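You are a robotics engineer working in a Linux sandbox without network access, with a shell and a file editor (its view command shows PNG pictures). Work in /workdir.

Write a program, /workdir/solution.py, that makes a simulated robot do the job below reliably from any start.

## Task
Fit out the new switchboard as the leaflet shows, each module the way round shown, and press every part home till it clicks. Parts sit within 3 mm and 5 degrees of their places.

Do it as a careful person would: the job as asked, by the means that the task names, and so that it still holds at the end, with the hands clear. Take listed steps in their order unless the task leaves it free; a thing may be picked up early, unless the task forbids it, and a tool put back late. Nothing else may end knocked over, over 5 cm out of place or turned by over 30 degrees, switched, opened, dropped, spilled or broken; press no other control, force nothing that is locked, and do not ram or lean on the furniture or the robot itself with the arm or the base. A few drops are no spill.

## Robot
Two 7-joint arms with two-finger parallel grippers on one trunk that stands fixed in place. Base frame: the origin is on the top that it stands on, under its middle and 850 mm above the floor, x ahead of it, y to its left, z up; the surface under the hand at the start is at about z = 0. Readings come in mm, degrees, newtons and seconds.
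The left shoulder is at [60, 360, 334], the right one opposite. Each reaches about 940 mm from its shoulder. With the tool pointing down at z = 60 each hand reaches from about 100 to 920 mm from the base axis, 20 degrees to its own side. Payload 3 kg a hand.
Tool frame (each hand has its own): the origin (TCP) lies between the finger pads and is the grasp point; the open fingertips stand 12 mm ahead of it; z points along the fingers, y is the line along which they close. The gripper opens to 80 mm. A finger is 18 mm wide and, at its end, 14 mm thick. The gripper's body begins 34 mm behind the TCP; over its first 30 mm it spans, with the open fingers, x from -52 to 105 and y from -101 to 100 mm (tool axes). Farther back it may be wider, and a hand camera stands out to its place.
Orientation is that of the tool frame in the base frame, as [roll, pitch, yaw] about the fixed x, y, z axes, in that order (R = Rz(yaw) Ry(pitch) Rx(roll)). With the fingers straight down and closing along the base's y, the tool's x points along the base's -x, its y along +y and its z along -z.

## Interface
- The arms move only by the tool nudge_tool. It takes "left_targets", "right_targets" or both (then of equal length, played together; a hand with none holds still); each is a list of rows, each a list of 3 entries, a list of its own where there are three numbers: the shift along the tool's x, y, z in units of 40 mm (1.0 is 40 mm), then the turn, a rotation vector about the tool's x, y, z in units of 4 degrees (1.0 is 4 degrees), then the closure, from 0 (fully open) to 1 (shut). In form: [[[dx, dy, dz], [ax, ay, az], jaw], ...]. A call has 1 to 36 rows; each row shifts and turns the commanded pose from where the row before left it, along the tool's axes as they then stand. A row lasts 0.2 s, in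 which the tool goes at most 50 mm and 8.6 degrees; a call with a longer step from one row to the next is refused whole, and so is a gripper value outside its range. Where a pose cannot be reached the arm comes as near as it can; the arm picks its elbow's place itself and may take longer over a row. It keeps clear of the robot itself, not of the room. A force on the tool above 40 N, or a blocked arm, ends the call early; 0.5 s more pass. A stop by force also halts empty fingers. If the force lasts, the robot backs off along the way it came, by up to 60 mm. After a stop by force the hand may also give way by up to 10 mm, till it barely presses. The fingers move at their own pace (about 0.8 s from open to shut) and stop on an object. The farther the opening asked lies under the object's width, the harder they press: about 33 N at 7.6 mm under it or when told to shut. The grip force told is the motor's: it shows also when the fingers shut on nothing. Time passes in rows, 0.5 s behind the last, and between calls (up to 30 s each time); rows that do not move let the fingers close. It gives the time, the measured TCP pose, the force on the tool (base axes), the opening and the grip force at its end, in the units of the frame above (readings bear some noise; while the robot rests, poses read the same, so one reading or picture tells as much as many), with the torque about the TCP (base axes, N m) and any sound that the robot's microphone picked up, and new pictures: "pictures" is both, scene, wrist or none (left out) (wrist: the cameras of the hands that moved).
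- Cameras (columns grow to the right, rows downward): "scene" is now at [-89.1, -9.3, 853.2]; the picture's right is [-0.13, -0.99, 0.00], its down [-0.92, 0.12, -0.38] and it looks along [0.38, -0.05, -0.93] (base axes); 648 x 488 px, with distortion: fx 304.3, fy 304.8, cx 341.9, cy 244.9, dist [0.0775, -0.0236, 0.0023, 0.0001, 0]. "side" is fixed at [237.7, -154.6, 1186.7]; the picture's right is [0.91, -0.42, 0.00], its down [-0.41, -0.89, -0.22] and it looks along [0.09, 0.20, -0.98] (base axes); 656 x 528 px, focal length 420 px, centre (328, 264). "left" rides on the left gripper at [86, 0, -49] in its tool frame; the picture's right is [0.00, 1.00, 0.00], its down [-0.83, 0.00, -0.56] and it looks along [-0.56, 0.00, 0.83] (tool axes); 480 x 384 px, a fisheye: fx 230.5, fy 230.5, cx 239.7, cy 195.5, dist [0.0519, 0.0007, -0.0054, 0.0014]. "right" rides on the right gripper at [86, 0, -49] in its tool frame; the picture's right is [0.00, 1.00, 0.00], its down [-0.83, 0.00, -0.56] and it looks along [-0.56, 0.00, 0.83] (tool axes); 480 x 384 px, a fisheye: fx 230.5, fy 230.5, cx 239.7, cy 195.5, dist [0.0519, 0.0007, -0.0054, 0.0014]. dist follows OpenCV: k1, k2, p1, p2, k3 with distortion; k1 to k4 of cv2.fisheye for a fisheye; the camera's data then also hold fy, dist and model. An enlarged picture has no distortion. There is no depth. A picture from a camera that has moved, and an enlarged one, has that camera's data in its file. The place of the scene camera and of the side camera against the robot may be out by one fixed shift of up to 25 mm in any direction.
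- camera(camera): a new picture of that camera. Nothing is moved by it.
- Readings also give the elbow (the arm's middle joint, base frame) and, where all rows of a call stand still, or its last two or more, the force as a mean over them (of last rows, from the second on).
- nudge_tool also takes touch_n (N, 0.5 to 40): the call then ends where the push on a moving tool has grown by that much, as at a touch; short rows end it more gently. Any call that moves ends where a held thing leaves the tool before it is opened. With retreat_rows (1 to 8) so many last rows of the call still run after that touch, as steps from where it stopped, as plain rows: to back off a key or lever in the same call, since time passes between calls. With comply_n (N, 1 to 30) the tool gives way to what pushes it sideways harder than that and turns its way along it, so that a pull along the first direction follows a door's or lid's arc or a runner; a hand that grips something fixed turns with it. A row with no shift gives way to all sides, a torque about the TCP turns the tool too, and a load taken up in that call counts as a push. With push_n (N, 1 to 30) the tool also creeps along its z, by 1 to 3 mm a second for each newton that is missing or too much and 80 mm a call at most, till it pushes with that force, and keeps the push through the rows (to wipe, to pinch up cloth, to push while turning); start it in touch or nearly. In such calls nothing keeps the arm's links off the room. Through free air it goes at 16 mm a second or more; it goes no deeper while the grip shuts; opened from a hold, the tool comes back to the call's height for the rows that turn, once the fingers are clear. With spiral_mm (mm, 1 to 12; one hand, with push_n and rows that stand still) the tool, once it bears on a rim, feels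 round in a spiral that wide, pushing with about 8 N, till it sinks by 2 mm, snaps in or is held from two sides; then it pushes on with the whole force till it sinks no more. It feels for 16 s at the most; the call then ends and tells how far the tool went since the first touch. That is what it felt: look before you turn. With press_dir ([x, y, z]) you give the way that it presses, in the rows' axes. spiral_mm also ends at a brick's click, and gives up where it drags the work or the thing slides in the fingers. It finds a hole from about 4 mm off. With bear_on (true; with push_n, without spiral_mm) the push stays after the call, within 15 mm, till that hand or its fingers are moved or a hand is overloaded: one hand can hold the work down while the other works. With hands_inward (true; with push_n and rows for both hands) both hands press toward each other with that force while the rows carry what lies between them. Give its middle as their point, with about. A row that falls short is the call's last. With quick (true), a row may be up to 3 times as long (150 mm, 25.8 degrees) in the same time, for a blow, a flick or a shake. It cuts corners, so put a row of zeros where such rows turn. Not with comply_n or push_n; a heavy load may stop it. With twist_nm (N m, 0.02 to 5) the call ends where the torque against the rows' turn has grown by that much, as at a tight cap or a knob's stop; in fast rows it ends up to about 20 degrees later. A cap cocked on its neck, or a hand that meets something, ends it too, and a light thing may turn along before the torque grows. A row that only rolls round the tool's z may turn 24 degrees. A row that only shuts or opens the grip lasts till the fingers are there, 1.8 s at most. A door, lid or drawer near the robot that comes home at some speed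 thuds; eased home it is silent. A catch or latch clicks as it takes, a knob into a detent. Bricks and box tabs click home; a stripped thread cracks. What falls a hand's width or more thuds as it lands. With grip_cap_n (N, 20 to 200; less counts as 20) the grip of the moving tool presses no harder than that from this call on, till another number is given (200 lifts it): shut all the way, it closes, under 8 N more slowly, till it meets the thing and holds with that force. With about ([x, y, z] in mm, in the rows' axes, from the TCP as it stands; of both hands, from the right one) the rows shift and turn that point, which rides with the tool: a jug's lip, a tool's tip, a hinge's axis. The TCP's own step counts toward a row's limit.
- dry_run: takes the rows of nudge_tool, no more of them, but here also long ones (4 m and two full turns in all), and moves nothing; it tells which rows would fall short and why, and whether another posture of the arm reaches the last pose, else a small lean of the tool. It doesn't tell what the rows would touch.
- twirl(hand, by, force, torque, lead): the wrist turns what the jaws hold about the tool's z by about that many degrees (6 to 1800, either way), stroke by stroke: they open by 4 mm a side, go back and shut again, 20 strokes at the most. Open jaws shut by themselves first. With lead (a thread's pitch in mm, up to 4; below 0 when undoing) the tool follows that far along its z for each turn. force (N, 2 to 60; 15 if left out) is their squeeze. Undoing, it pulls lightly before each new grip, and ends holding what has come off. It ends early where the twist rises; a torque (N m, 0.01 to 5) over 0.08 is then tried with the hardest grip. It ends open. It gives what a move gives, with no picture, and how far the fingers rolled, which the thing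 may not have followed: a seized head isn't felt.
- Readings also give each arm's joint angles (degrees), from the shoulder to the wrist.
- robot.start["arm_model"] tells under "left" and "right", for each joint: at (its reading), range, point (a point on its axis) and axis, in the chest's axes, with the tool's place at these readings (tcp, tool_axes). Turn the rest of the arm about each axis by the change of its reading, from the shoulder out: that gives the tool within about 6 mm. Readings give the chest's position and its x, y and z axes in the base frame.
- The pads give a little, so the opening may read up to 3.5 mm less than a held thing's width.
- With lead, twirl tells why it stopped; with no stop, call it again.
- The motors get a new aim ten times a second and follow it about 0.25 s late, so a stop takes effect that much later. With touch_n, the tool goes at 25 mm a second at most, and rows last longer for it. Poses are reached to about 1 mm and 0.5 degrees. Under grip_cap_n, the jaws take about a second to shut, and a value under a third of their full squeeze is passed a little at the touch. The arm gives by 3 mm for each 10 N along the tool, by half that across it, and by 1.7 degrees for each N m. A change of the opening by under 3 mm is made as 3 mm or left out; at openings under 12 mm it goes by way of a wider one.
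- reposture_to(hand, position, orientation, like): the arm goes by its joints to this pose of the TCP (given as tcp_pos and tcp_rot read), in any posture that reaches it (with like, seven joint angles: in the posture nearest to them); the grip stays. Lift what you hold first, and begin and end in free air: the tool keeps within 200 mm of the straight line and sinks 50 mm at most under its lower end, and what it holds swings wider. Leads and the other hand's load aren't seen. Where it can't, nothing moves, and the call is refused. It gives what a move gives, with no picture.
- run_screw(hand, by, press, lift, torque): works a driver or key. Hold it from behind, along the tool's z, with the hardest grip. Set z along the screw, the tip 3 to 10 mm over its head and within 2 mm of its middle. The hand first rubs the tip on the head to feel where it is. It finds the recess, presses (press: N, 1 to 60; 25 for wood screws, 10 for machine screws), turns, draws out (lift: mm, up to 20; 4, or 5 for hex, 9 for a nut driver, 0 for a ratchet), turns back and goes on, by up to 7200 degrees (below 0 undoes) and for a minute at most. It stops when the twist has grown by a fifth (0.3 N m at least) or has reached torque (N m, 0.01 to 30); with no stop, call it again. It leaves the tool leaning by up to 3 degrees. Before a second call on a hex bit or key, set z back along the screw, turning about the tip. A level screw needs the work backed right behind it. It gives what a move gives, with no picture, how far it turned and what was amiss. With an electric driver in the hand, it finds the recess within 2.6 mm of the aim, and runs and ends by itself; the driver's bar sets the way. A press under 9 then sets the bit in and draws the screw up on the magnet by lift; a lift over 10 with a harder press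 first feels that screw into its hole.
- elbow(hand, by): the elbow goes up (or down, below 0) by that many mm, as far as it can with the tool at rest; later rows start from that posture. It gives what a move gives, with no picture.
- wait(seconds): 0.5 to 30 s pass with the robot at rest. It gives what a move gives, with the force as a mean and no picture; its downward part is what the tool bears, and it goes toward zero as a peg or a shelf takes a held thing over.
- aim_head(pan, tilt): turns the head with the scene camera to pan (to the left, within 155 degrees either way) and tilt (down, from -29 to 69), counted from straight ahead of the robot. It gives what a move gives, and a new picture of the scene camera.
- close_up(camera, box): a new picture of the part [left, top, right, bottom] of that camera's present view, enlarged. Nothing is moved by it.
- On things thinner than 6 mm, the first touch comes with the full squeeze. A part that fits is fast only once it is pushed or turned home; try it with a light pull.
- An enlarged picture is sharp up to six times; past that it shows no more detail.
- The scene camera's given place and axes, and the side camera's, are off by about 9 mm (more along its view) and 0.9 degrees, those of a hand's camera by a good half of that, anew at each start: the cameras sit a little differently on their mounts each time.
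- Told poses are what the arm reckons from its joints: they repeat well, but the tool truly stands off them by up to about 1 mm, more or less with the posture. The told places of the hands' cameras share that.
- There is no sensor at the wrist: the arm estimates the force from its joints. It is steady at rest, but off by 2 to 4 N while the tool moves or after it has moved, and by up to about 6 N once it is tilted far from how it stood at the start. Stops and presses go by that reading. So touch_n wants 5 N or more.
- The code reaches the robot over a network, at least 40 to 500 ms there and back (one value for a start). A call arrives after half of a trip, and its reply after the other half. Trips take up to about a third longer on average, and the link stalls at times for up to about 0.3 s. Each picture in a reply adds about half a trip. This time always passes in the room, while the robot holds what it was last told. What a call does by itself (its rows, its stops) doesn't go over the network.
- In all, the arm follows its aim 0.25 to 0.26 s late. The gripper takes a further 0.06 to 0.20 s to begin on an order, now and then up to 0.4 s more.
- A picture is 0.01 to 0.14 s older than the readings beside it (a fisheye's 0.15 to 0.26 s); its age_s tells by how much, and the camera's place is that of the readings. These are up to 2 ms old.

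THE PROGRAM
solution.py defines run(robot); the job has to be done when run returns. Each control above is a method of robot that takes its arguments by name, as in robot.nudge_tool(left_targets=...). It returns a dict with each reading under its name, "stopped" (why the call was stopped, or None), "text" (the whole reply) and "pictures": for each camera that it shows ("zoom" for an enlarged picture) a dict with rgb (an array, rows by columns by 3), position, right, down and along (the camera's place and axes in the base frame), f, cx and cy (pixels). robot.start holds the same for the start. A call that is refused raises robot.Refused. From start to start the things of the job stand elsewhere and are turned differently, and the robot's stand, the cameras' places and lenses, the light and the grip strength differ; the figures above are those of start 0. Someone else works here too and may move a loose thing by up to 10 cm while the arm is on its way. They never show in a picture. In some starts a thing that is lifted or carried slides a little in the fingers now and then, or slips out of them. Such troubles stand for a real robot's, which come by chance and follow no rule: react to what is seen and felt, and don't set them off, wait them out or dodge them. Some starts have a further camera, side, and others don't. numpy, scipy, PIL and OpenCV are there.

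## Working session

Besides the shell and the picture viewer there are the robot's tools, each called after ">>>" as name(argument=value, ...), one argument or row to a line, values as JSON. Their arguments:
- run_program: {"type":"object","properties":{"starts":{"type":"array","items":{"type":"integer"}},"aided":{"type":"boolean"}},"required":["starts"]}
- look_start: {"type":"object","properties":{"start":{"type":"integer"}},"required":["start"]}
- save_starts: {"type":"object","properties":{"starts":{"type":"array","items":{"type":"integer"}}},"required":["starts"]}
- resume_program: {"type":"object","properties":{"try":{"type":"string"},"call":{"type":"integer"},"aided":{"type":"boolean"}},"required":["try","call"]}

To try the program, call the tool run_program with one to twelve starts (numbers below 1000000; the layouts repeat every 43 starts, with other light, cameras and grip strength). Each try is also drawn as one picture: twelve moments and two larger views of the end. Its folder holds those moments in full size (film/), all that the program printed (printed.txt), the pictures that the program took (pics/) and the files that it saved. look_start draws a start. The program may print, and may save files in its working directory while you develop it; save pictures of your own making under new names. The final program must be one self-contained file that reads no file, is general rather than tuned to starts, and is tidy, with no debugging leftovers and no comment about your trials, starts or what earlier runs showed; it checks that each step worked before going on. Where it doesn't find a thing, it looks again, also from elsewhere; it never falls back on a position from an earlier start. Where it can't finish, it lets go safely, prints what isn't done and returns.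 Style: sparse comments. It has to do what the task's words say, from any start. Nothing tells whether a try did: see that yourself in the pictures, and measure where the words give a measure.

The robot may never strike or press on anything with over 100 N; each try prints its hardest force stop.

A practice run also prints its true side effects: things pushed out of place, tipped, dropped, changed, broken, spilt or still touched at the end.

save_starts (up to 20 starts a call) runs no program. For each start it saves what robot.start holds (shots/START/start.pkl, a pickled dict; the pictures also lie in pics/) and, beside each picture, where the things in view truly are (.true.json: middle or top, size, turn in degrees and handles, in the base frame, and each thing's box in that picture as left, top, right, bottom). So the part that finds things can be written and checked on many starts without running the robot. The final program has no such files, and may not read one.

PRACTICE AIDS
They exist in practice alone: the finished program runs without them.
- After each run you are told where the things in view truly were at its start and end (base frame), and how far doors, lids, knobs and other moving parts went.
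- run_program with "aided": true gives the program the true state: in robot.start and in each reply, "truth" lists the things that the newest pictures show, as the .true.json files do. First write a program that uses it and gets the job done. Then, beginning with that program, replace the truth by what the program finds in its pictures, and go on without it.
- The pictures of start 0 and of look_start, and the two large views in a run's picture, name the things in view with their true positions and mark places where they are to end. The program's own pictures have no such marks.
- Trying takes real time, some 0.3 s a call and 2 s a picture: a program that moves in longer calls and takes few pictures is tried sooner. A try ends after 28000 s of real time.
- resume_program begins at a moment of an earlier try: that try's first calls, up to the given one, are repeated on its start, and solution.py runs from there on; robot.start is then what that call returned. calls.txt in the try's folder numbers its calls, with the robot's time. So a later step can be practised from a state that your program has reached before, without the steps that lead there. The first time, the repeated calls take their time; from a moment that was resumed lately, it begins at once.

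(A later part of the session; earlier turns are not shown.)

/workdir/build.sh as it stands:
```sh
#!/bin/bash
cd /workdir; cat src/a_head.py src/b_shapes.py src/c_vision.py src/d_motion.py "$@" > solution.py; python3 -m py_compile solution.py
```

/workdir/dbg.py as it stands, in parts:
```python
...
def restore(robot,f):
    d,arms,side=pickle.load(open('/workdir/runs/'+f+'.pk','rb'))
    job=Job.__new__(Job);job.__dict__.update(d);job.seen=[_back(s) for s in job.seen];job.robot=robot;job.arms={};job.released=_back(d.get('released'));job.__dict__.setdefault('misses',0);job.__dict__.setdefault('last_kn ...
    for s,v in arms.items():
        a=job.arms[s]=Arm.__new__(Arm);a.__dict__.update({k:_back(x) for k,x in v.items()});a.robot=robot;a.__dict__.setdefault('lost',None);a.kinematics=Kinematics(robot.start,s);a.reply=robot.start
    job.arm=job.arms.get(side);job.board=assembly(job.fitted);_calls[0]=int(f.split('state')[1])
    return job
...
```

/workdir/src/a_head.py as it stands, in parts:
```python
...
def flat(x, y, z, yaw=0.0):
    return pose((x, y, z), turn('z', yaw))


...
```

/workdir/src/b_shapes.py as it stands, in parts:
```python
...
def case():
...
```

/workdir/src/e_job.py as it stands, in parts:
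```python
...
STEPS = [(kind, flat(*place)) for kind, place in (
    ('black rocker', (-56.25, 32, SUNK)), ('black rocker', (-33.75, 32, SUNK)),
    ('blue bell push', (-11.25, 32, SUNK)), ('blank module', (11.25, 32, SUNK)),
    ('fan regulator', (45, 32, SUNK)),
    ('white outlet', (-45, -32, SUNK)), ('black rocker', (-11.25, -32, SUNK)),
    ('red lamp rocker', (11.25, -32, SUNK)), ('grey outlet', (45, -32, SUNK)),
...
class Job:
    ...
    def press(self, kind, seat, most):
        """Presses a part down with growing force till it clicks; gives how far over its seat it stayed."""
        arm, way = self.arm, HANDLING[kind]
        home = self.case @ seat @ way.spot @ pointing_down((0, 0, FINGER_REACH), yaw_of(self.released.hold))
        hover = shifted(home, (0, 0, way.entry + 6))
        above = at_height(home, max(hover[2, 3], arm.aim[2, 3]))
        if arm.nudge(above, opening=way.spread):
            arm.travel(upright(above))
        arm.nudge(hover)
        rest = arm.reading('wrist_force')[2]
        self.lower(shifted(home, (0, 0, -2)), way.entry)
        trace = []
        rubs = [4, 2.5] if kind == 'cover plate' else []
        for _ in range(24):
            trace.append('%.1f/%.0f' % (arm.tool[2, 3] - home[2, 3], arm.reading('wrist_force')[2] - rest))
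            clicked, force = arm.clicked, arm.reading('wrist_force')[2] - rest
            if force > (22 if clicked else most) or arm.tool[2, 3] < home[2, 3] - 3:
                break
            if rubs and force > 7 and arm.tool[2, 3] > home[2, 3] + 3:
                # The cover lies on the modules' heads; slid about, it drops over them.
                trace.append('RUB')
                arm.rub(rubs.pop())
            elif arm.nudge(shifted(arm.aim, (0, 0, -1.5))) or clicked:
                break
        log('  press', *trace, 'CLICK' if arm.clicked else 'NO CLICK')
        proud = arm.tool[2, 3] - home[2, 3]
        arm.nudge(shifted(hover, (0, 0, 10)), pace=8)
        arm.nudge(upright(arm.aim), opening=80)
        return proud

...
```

>>> resume_program(
  try="027_start17",
  call=544,
)

```text
start 17: the program ran to its end; ended at 2141 s after 860 calls; force stops 0; side effects: none; picture: runs/028_start17/film.png
truly, at the start (base frame, mm): switchboard case middle [240.0, -10.0, 18.0], turned 143.0 degrees; black rocker middle [239.0, 335.0, 23.0], turned -90.0 degrees; black rocker middle [239.0, 415.0, 23.0], turned -90.0 degrees; blue bell push middle [239.0, 215.0, 23.0], turned -90.0 degrees; blank module middle [239.0, 295.0, 21.0], turned -90.0 degrees; fan regulator middle [313.0, 315.0, 25.0], turned -90.0 degrees; white outlet module middle [313.0, 235.0, 21.0], turned -90.0 degrees; black rocker middle [239.0, 255.0, 23.0], turned -90.0 degrees; red lamp rocker middle [239.0, 375.0, 23.0], turned -90.0 degrees; grey outlet module middle [313.0, 395.0, 21.0], turned -90.0 degrees; black fan knob middle [379.0, 315.0, 12.0], turned -90.0 degrees; green safety cap middle [379.0, 395.0, 17.0], turned -90.0 degrees; cover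 plate middle [291.0, -350.0, 20.0], turned -97.0 degrees; orange safety cap middle [379.0, 235.0, 17.0], turned -90.0 degrees; sink light switch middle [638.0, 350.0, 268.0], turned to -7.0 degrees (shut -7.0, open 7.0); ceiling light switch middle [638.0, 374.0, 265.0], turned to 7.0 degrees (shut -7.0, open 7.0)
truly, at the end (base frame, mm): switchboard case middle [240.0, -12.0, 18.0], turned 143.0 degrees; black rocker middle [239.0, 281.0, 23.0], turned -83.0 degrees; black rocker middle [247.0, -58.0, 32.0], turned 143.0 degrees; blue bell push middle [229.0, -44.0, 32.0], turned 143.0 degrees; blank module middle [211.0, -31.0, 29.0], turned 142.0 degrees; fan regulator middle [185.0, -10.0, 33.0], turned 143.0 degrees; white outlet module middle [295.0, -14.0, 29.0], turned 143.0 degrees; black rocker middle [265.0, -71.0, 31.0], turned 142.0 degrees; red lamp rocker middle [250.0, 20.0, 31.0], turned 143.0 degrees; grey outlet module middle [313.0, 395.0, 21.0], turned -90.0 degrees; black fan knob middle [185.0, -10.0, 53.0], turned 143.0 degrees; green safety cap middle [295.0, -14.0, 50.0], turned 142.0 degrees; cover plate middle [240.0, -12.0, 40.0], turned 142.0 degrees; orange safety cap middle [219.0, 39.0, 17.0], turned 104.0 degrees; kettle lid middle [454.0, -753.0, 185.0], turned to -0.0 degrees (shut 0.0, open 80.0); ceiling light switch middle [638.0, 374.0, 265.0], turned to 7.0 degrees (shut -7.0, open 7.0)
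truly, parts that move: sink light switch turns from -7 (shut) to 7 (open) degrees: -7 at the start, -7 to -7 on the way, -7 at the end; ceiling light switch turns from -7 (shut) to 7 (open) degrees: 7 at the start, 7 to 7 on the way, 7 at the end; right socket switch turns from -7 (shut) to 7 (open) degrees: -7 at the start, -7 to -7 on the way, -7 at the end; left socket switch turns from -7 (shut) to 7 (open) degrees: -7 at the start, -7 to -7 on the way, -7 at the end; kettle lid turns from 0 (shut) to 80 (open) degrees: -0 at the start, -0 to -0 on the way, -0 at the end
install: the right arm finds no way to [204.  15.  80.]
install: the orange cap is not in its seat
install: no orange cap is to be seen within reach
install: no orange cap is to be seen within reach
install: no orange cap is to be seen within reach
install: no orange cap is to be seen within reach
install: no orange cap is to be seen within reach
install: no orange cap is to be seen within reach
Not fitted: orange cap
```

```bash
cd /workdir && grep -v REFUSED runs/028_start17/log.txt | cut -c1-200 | head -24
```

```text
===== cover plate t 792.7 call 545
  -- placed t 792.7 call 545
PRINT install: the right arm finds no way to [204.  15.  80.]
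  -- placed t 800.6 call 547
[v001] inspect [ 0.76  0.29  2.75 -0.02  0.05 -0.44] 0.42
case [1.44 0.77 0.12] 0.42
  lower end [-0.1  -0.52  8.49] [-0.7  1.2  2.3]
   ! 565 [233. -18.  60.] w 0.0 ['heard: snap'] None
  press 6.5/-0 5.4/-0 3.9/0 2.4/0 1.7/3 1.6/7 1.5/11 1.4/17 0.4/16 CLICK
===== knob t 824.4 call 568
[v002] [v003] [v004] [v005] [v006] [v007] [v008] [v009] close knob [379.21 315.3    4.  ] 60.0 sup 0.68 ev 8 cost 124 hold -90
  lower end [ 0.19 -0.1  -0.2 ] [-0.9 -1.9  3.9]
  gripped 24.8 28.6
  -- over t 887.0 call 603
[v010] held [ 0.55  0.29 -0.4   0.11  0.07 -0.1 ] 0.82 0.83
case [-1.1  -1.43  0.6 ] 0.57
  lower end [-0.03  0.04  2.3 ] [-1.2 -3.8  3.1]
  reached 1.3 of -1
  -- placed t 894.2 call 609
[v011] inspect [-0.07 -0.84  1.82  0.29  0.27 -0.  ] 0.76
case [ 0.04 -0.17  0.01] 0.62
  lower end [-0.16 -0.18  3.4 ] [-1.7 -1.7  5.8]
   ! 618 [184. -10.  73.] w 0.0 ['heard: snap'] None
  press 1.4/1 1.4/2 1.2/9 1.1/12 -0.1/16 CLICK
```

```bash
cd /workdir && awk '/===== cover plate/,/===== knob/' runs/024_start15/log.txt | grep -E "=====|--"; cat > e8.py <<'EOF'
BIAS=(1.9,0.3,0)
_ss=Job.sight_seat
def _bias(self,seat):
    self.case_rough=True;_ss(self,seat);self.case=self.case@flat(BIAS[0],BIAS[1],0,BIAS[2]);self.case_rough=True
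Job.sight_seat=_bias
def run(robot):
    job=restore(robot,'024_start15/stateXXX');del STEPS[10:];job.run()
EOF
```

```text
===== cover plate t 707.9 call 467
  -- over t 794.8 call 514
  -- placed t 801.4 call 520
===== knob t 813.1 call 531
```

```bash
cd /workdir && sed -i 's/stateXXX/state514/' e8.py && ./build.sh src/e_job.py e8.py dbg.py
```

```text
(no output)
```

>>> resume_program(
  try="024_start15",
  call=513,
)

```text
start 15: the program ran to its end; ended at 845 s after 38 calls; force stops 0; side effects: none; picture: runs/029_start15/film.png
truly, at the start (base frame, mm): switchboard case middle [303.0, -53.0, 18.0], turned -102.0 degrees; black rocker middle [229.0, 279.0, 23.0], turned -89.0 degrees; black rocker middle [227.0, 359.0, 23.0], turned -89.0 degrees; blue bell push middle [231.0, 159.0, 23.0], turned -89.0 degrees; blank module middle [229.0, 239.0, 21.0], turned -89.0 degrees; fan regulator middle [303.0, 260.0, 25.0], turned -89.0 degrees; white outlet module middle [304.0, 180.0, 21.0], turned -89.0 degrees; black rocker middle [230.0, 199.0, 23.0], turned -89.0 degrees; red lamp rocker middle [228.0, 319.0, 23.0], turned -89.0 degrees; grey outlet module middle [302.0, 340.0, 21.0], turned -89.0 degrees; black fan knob middle [369.0, 262.0, 12.0], turned -89.0 degrees; green safety cap middle [368.0, 342.0, 17.0], turned -89.0 degrees; cover plate middle [300.0, -381.0, 20.0], turned -90.0 degrees; orange safety cap middle [370.0, 182.0, 17.0], turned -89.0 degrees; ceiling light switch middle [638.0, 324.0, 265.0], turned to 7.0 degrees (shut -7.0, open 7.0); sink light switch middle [638.0, 300.0, 268.0], turned to -7.0 degrees (shut -7.0, open 7.0)
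truly, at the end (base frame, mm): switchboard case middle [306.0, -56.0, 18.0], turned -102.0 degrees; black rocker middle [278.0, -38.0, 31.0], turned -102.0 degrees; black rocker middle [345.0, -30.0, 31.0], turned -102.0 degrees; blue bell push middle [340.0, -52.0, 31.0], turned -102.0 degrees; blank module middle [335.0, -73.0, 29.0], turned -102.0 degrees; fan regulator middle [328.0, -106.0, 33.0], turned -102.0 degrees; white outlet module middle [284.0, -5.0, 29.0], turned -102.0 degrees; black rocker middle [350.0, -8.0, 31.0], turned -102.0 degrees; red lamp rocker middle [273.0, -60.0, 31.0], turned -102.0 degrees; grey outlet module middle [265.0, -93.0, 29.0], turned -102.0 degrees; black fan knob middle [369.0, 262.0, 12.0], turned -89.0 degrees; green safety cap middle [368.0, 342.0, 17.0], turned -89.0 degrees; cover plate middle [306.0, -56.0, 40.0], turned -102.0 degrees; orange safety cap middle [370.0, 182.0, 17.0], turned -89.0 degrees; kettle lid middle [430.0, -771.0, 185.0], turned to -0.0 degrees (shut 0.0, open 80.0); ceiling light switch middle [638.0, 324.0, 265.0], turned to 7.0 degrees (shut -7.0, open 7.0)
truly, parts that move: ceiling light switch turns from -7 (shut) to 7 (open) degrees: 7 at the start, 7 to 7 on the way, 7 at the end; sink light switch turns from -7 (shut) to 7 (open) degrees: -7 at the start, -7 to -7 on the way, -7 at the end; right socket switch turns from -7 (shut) to 7 (open) degrees: -7 at the start, -7 to -7 on the way, -7 at the end; left socket switch turns from -7 (shut) to 7 (open) degrees: -7 at the start, -7 to -7 on the way, -7 at the end; kettle lid turns from 0 (shut) to 80 (open) degrees: -0 at the start, -0 to -0 on the way, -0 at the end
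Every part has clicked home.
```

```bash
cd /workdir && grep -v REFUSED runs/029_start15/log.txt | cut -c1-200 | head -24
```

```text
===== cover plate t 795.1 call 514
  -- over t 796.8 call 515
[v001] held [ 0.31  0.27 -0.42  0.03 -0.09  0.25] 0.89 0.89
case [0.53 1.04 0.01] 0.62
[v002] held [ 0.31  0.33 -0.42  0.06 -0.09  0.25] 0.89 0.89
case [-2.18 -0.13 -0.08] 0.63
  lower end [0.3  0.02 1.79] [-1.1  1.6  2.6]
  reached 9.2 of 7.4
  -- placed t 805.1 call 523
[v003] inspect [ 0.03  0.44  9.58 -0.2   0.23 -0.2 ] 0.88
  lower end [ 0.09 -0.23 10.39] [-1.1  0.9  0.4]
   ! 540 [316. -59.  60.] w 0.0 ['heard: snap'] None
  press 8.4/0 7.5/0 6.1/3 6.1/8 RUB 4.1/-1 2.8/-2 2.1/-2 1.8/4 1.8/7 1.7/10 1.6/15 1.2/17 0.5/19 CLICK
PRINT Every part has clicked home.
END calls 552
```

```bash
cd /workdir && sed -i 's/^BIAS=.*/BIAS=(-2.6,2.0,0.5)/' e8.py && ./build.sh src/e_job.py e8.py dbg.py
```

```text
(no output)
```

>>> resume_program(
  try="024_start15",
  call=513,
)

```text
start 15: the program ran to its end; ended at 874 s after 54 calls; force stops 0; side effects: none; picture: runs/030_start15/film.png
truly, at the start (base frame, mm): switchboard case middle [303.0, -53.0, 18.0], turned -102.0 degrees; black rocker middle [229.0, 279.0, 23.0], turned -89.0 degrees; black rocker middle [227.0, 359.0, 23.0], turned -89.0 degrees; blue bell push middle [231.0, 159.0, 23.0], turned -89.0 degrees; blank module middle [229.0, 239.0, 21.0], turned -89.0 degrees; fan regulator middle [303.0, 260.0, 25.0], turned -89.0 degrees; white outlet module middle [304.0, 180.0, 21.0], turned -89.0 degrees; black rocker middle [230.0, 199.0, 23.0], turned -89.0 degrees; red lamp rocker middle [228.0, 319.0, 23.0], turned -89.0 degrees; grey outlet module middle [302.0, 340.0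, 21.0], turned -89.0 degrees; black fan knob middle [369.0, 262.0, 12.0], turned -89.0 degrees; green safety cap middle [368.0, 342.0, 17.0], turned -89.0 degrees; cover plate middle [300.0, -381.0, 20.0], turned -90.0 degrees; orange safety cap middle [370.0, 182.0, 17.0], turned -89.0 degrees; ceiling light switch middle [638.0, 324.0, 265.0], turned to 7.0 degrees (shut -7.0, open 7.0); sink light switch middle [638.0, 300.0, 268.0], turned to -7.0 degrees (shut -7.0, open 7.0)
truly, at the end (base frame, mm): switchboard case middle [307.0, -56.0, 18.0], turned -102.0 degrees; black rocker middle [279.0, -38.0, 31.0], turned -102.0 degrees; black rocker middle [346.0, -30.0, 31.0], turned -102.0 degrees; blue bell push middle [342.0, -52.0, 31.0], turned -102.0 degrees; blank module middle [336.0, -73.0, 29.0], turned -102.0 degrees; fan regulator middle [329.0, -107.0, 33.0], turned -102.0 degrees; white outlet module middle [285.0, -5.0, 29.0], turned -102.0 degrees; black rocker middle [351.0, -8.0, 31.0], turned -102.0 degrees; red lamp rocker middle [274.0, -60.0, 31.0], turned -102.0 degrees; grey outlet module middle [267.0, -93.0, 29.0], turned -102.0 degrees; black fan knob middle [369.0, 262.0, 12.0], turned -89.0 degrees; green safety cap middle [368.0, 342.0, 17.0], turned -89.0 degrees; cover plate middle [307.0, -56.0, 40.0], turned -101.0 degrees; orange safety cap middle [370.0, 182.0, 17.0], turned -89.0 degrees; kettle lid middle [430.0, -771.0, 185.0], turned to -0.0 degrees (shut 0.0, open 80.0); ceiling light switch middle [638.0, 324.0, 265.0], turned to 7.0 degrees (shut -7.0, open 7.0)
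truly, parts that move: ceiling light switch turns from -7 (shut) to 7 (open) degrees: 7 at the start, 7 to 7 on the way, 7 at the end; sink light switch turns from -7 (shut) to 7 (open) degrees: -7 at the start, -7 to -7 on the way, -7 at the end; kettle lid turns from 0 (shut) to 80 (open) degrees: -0 at the start, -0 to -0 on the way, -0 at the end
Every part has clicked home.
```

```bash
cd /workdir && grep -v REFUSED runs/030_start15/log.txt | cut -c1-200 | grep -E "reached|inspect|press|PRINT|FORCE"; sed -i 's/^BIAS=.*/BIAS=(0.3,-2.4,-0.3)/' e8.py && ./build.sh src/e_job.py e8.py dbg.py
```

```text
  reached 9.6 of 7.4
[v003] inspect [ 0.08  0.97  9.45 -0.11  0.01 -0.06] 0.93
  press 9.3/1 9.3/3 9.3/9 RUB 8.8/10 RUB 6.5/0 6.2/3 6.1/9 6.0/12 6.0/15 5.7/20 5.6/23 5.6/26 5.5/31 NO CLICK
  press 6.3/1 6.3/3 6.3/11 RUB 2.7/0 1.8/0 1.7/3 1.6/8 1.5/11 1.4/16 1.3/19 0.5/20 CLICK
PRINT Every part has clicked home.
```

>>> resume_program(
  try="024_start15",
  call=513,
)

```text
start 15: the program ran to its end; ended at 843 s after 36 calls; force stops 0; side effects: none; picture: runs/031_start15/film.png
truly, at the start (base frame, mm): switchboard case middle [303.0, -53.0, 18.0], turned -102.0 degrees; black rocker middle [229.0, 279.0, 23.0], turned -89.0 degrees; black rocker middle [227.0, 359.0, 23.0], turned -89.0 degrees; blue bell push middle [231.0, 159.0, 23.0], turned -89.0 degrees; blank module middle [229.0, 239.0, 21.0], turned -89.0 degrees; fan regulator middle [303.0, 260.0, 25.0], turned -89.0 degrees; white outlet module middle [304.0, 180.0, 21.0], turned -89.0 degrees; black rocker middle [230.0, 199.0, 23.0], turned -89.0 degrees; red lamp rocker middle [228.0, 319.0, 23.0], turned -89.0 degrees; grey outlet module middle [302.0,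 340.0, 21.0], turned -89.0 degrees; black fan knob middle [369.0, 262.0, 12.0], turned -89.0 degrees; green safety cap middle [368.0, 342.0, 17.0], turned -89.0 degrees; cover plate middle [300.0, -381.0, 20.0], turned -90.0 degrees; orange safety cap middle [370.0, 182.0, 17.0], turned -89.0 degrees; ceiling light switch middle [638.0, 324.0, 265.0], turned to 7.0 degrees (shut -7.0, open 7.0); sink light switch middle [638.0, 300.0, 268.0], turned to -7.0 degrees (shut -7.0, open 7.0)
truly, at the end (base frame, mm): switchboard case middle [306.0, -56.0, 18.0], turned -102.0 degrees; black rocker middle [278.0, -38.0, 31.0], turned -102.0 degrees; black rocker middle [345.0, -29.0, 31.0], turned -102.0 degrees; blue bell push middle [340.0, -51.0, 31.0], turned -102.0 degrees; blank module middle [335.0, -73.0, 29.0], turned -102.0 degrees; fan regulator middle [328.0, -106.0, 33.0], turned -102.0 degrees; white outlet module middle [284.0, -5.0, 29.0], turned -102.0 degrees; black rocker middle [350.0, -7.0, 31.0], turned -102.0 degrees; red lamp rocker middle [273.0, -60.0, 31.0], turned -102.0 degrees; grey outlet module middle [265.0, -93.0, 29.0], turned -102.0 degrees; black fan knob middle [369.0, 262.0, 12.0], turned -89.0 degrees; green safety cap middle [368.0, 342.0, 17.0], turned -89.0 degrees; cover plate middle [306.0, -56.0, 40.0], turned -102.0 degrees; orange safety cap middle [370.0, 182.0, 17.0], turned -89.0 degrees; kettle lid middle [430.0, -771.0, 185.0], turned to -0.0 degrees (shut 0.0, open 80.0); ceiling light switch middle [638.0, 324.0, 265.0], turned to 7.0 degrees (shut -7.0, open 7.0)
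truly, parts that move: ceiling light switch turns from -7 (shut) to 7 (open) degrees: 7 at the start, 7 to 7 on the way, 7 at the end; sink light switch turns from -7 (shut) to 7 (open) degrees: -7 at the start, -7 to -7 on the way, -7 at the end; kettle lid turns from 0 (shut) to 80 (open) degrees: -0 at the start, -0 to -0 on the way, -0 at the end
Every part has clicked home.
```

```bash
cd /workdir && grep -v REFUSED runs/031_start15/log.txt | cut -c1-200 | grep -E "reached|inspect|press|PRINT|FORCE"
```

```text
  reached 9.5 of 7.4
[v003] inspect [ 3.26  0.15  9.31 -0.04  0.07  0.14] 0.8
  press 9.4/1 9.4/6 9.3/8 RUB 5.6/0 4.3/0 2.8/0 1.6/2 1.5/6 1.5/9 1.3/14 1.3/17 0.5/20 CLICK
PRINT Every part has clicked home.
```

```bash
cd /workdir && sed -i 's/rubs = \[4, 2.5\] if/rubs = [4.5, 3.5, 2.5] if/' src/e_job.py && ./build.sh src/e_job.py dbg.py
```

```text
(no output)
```

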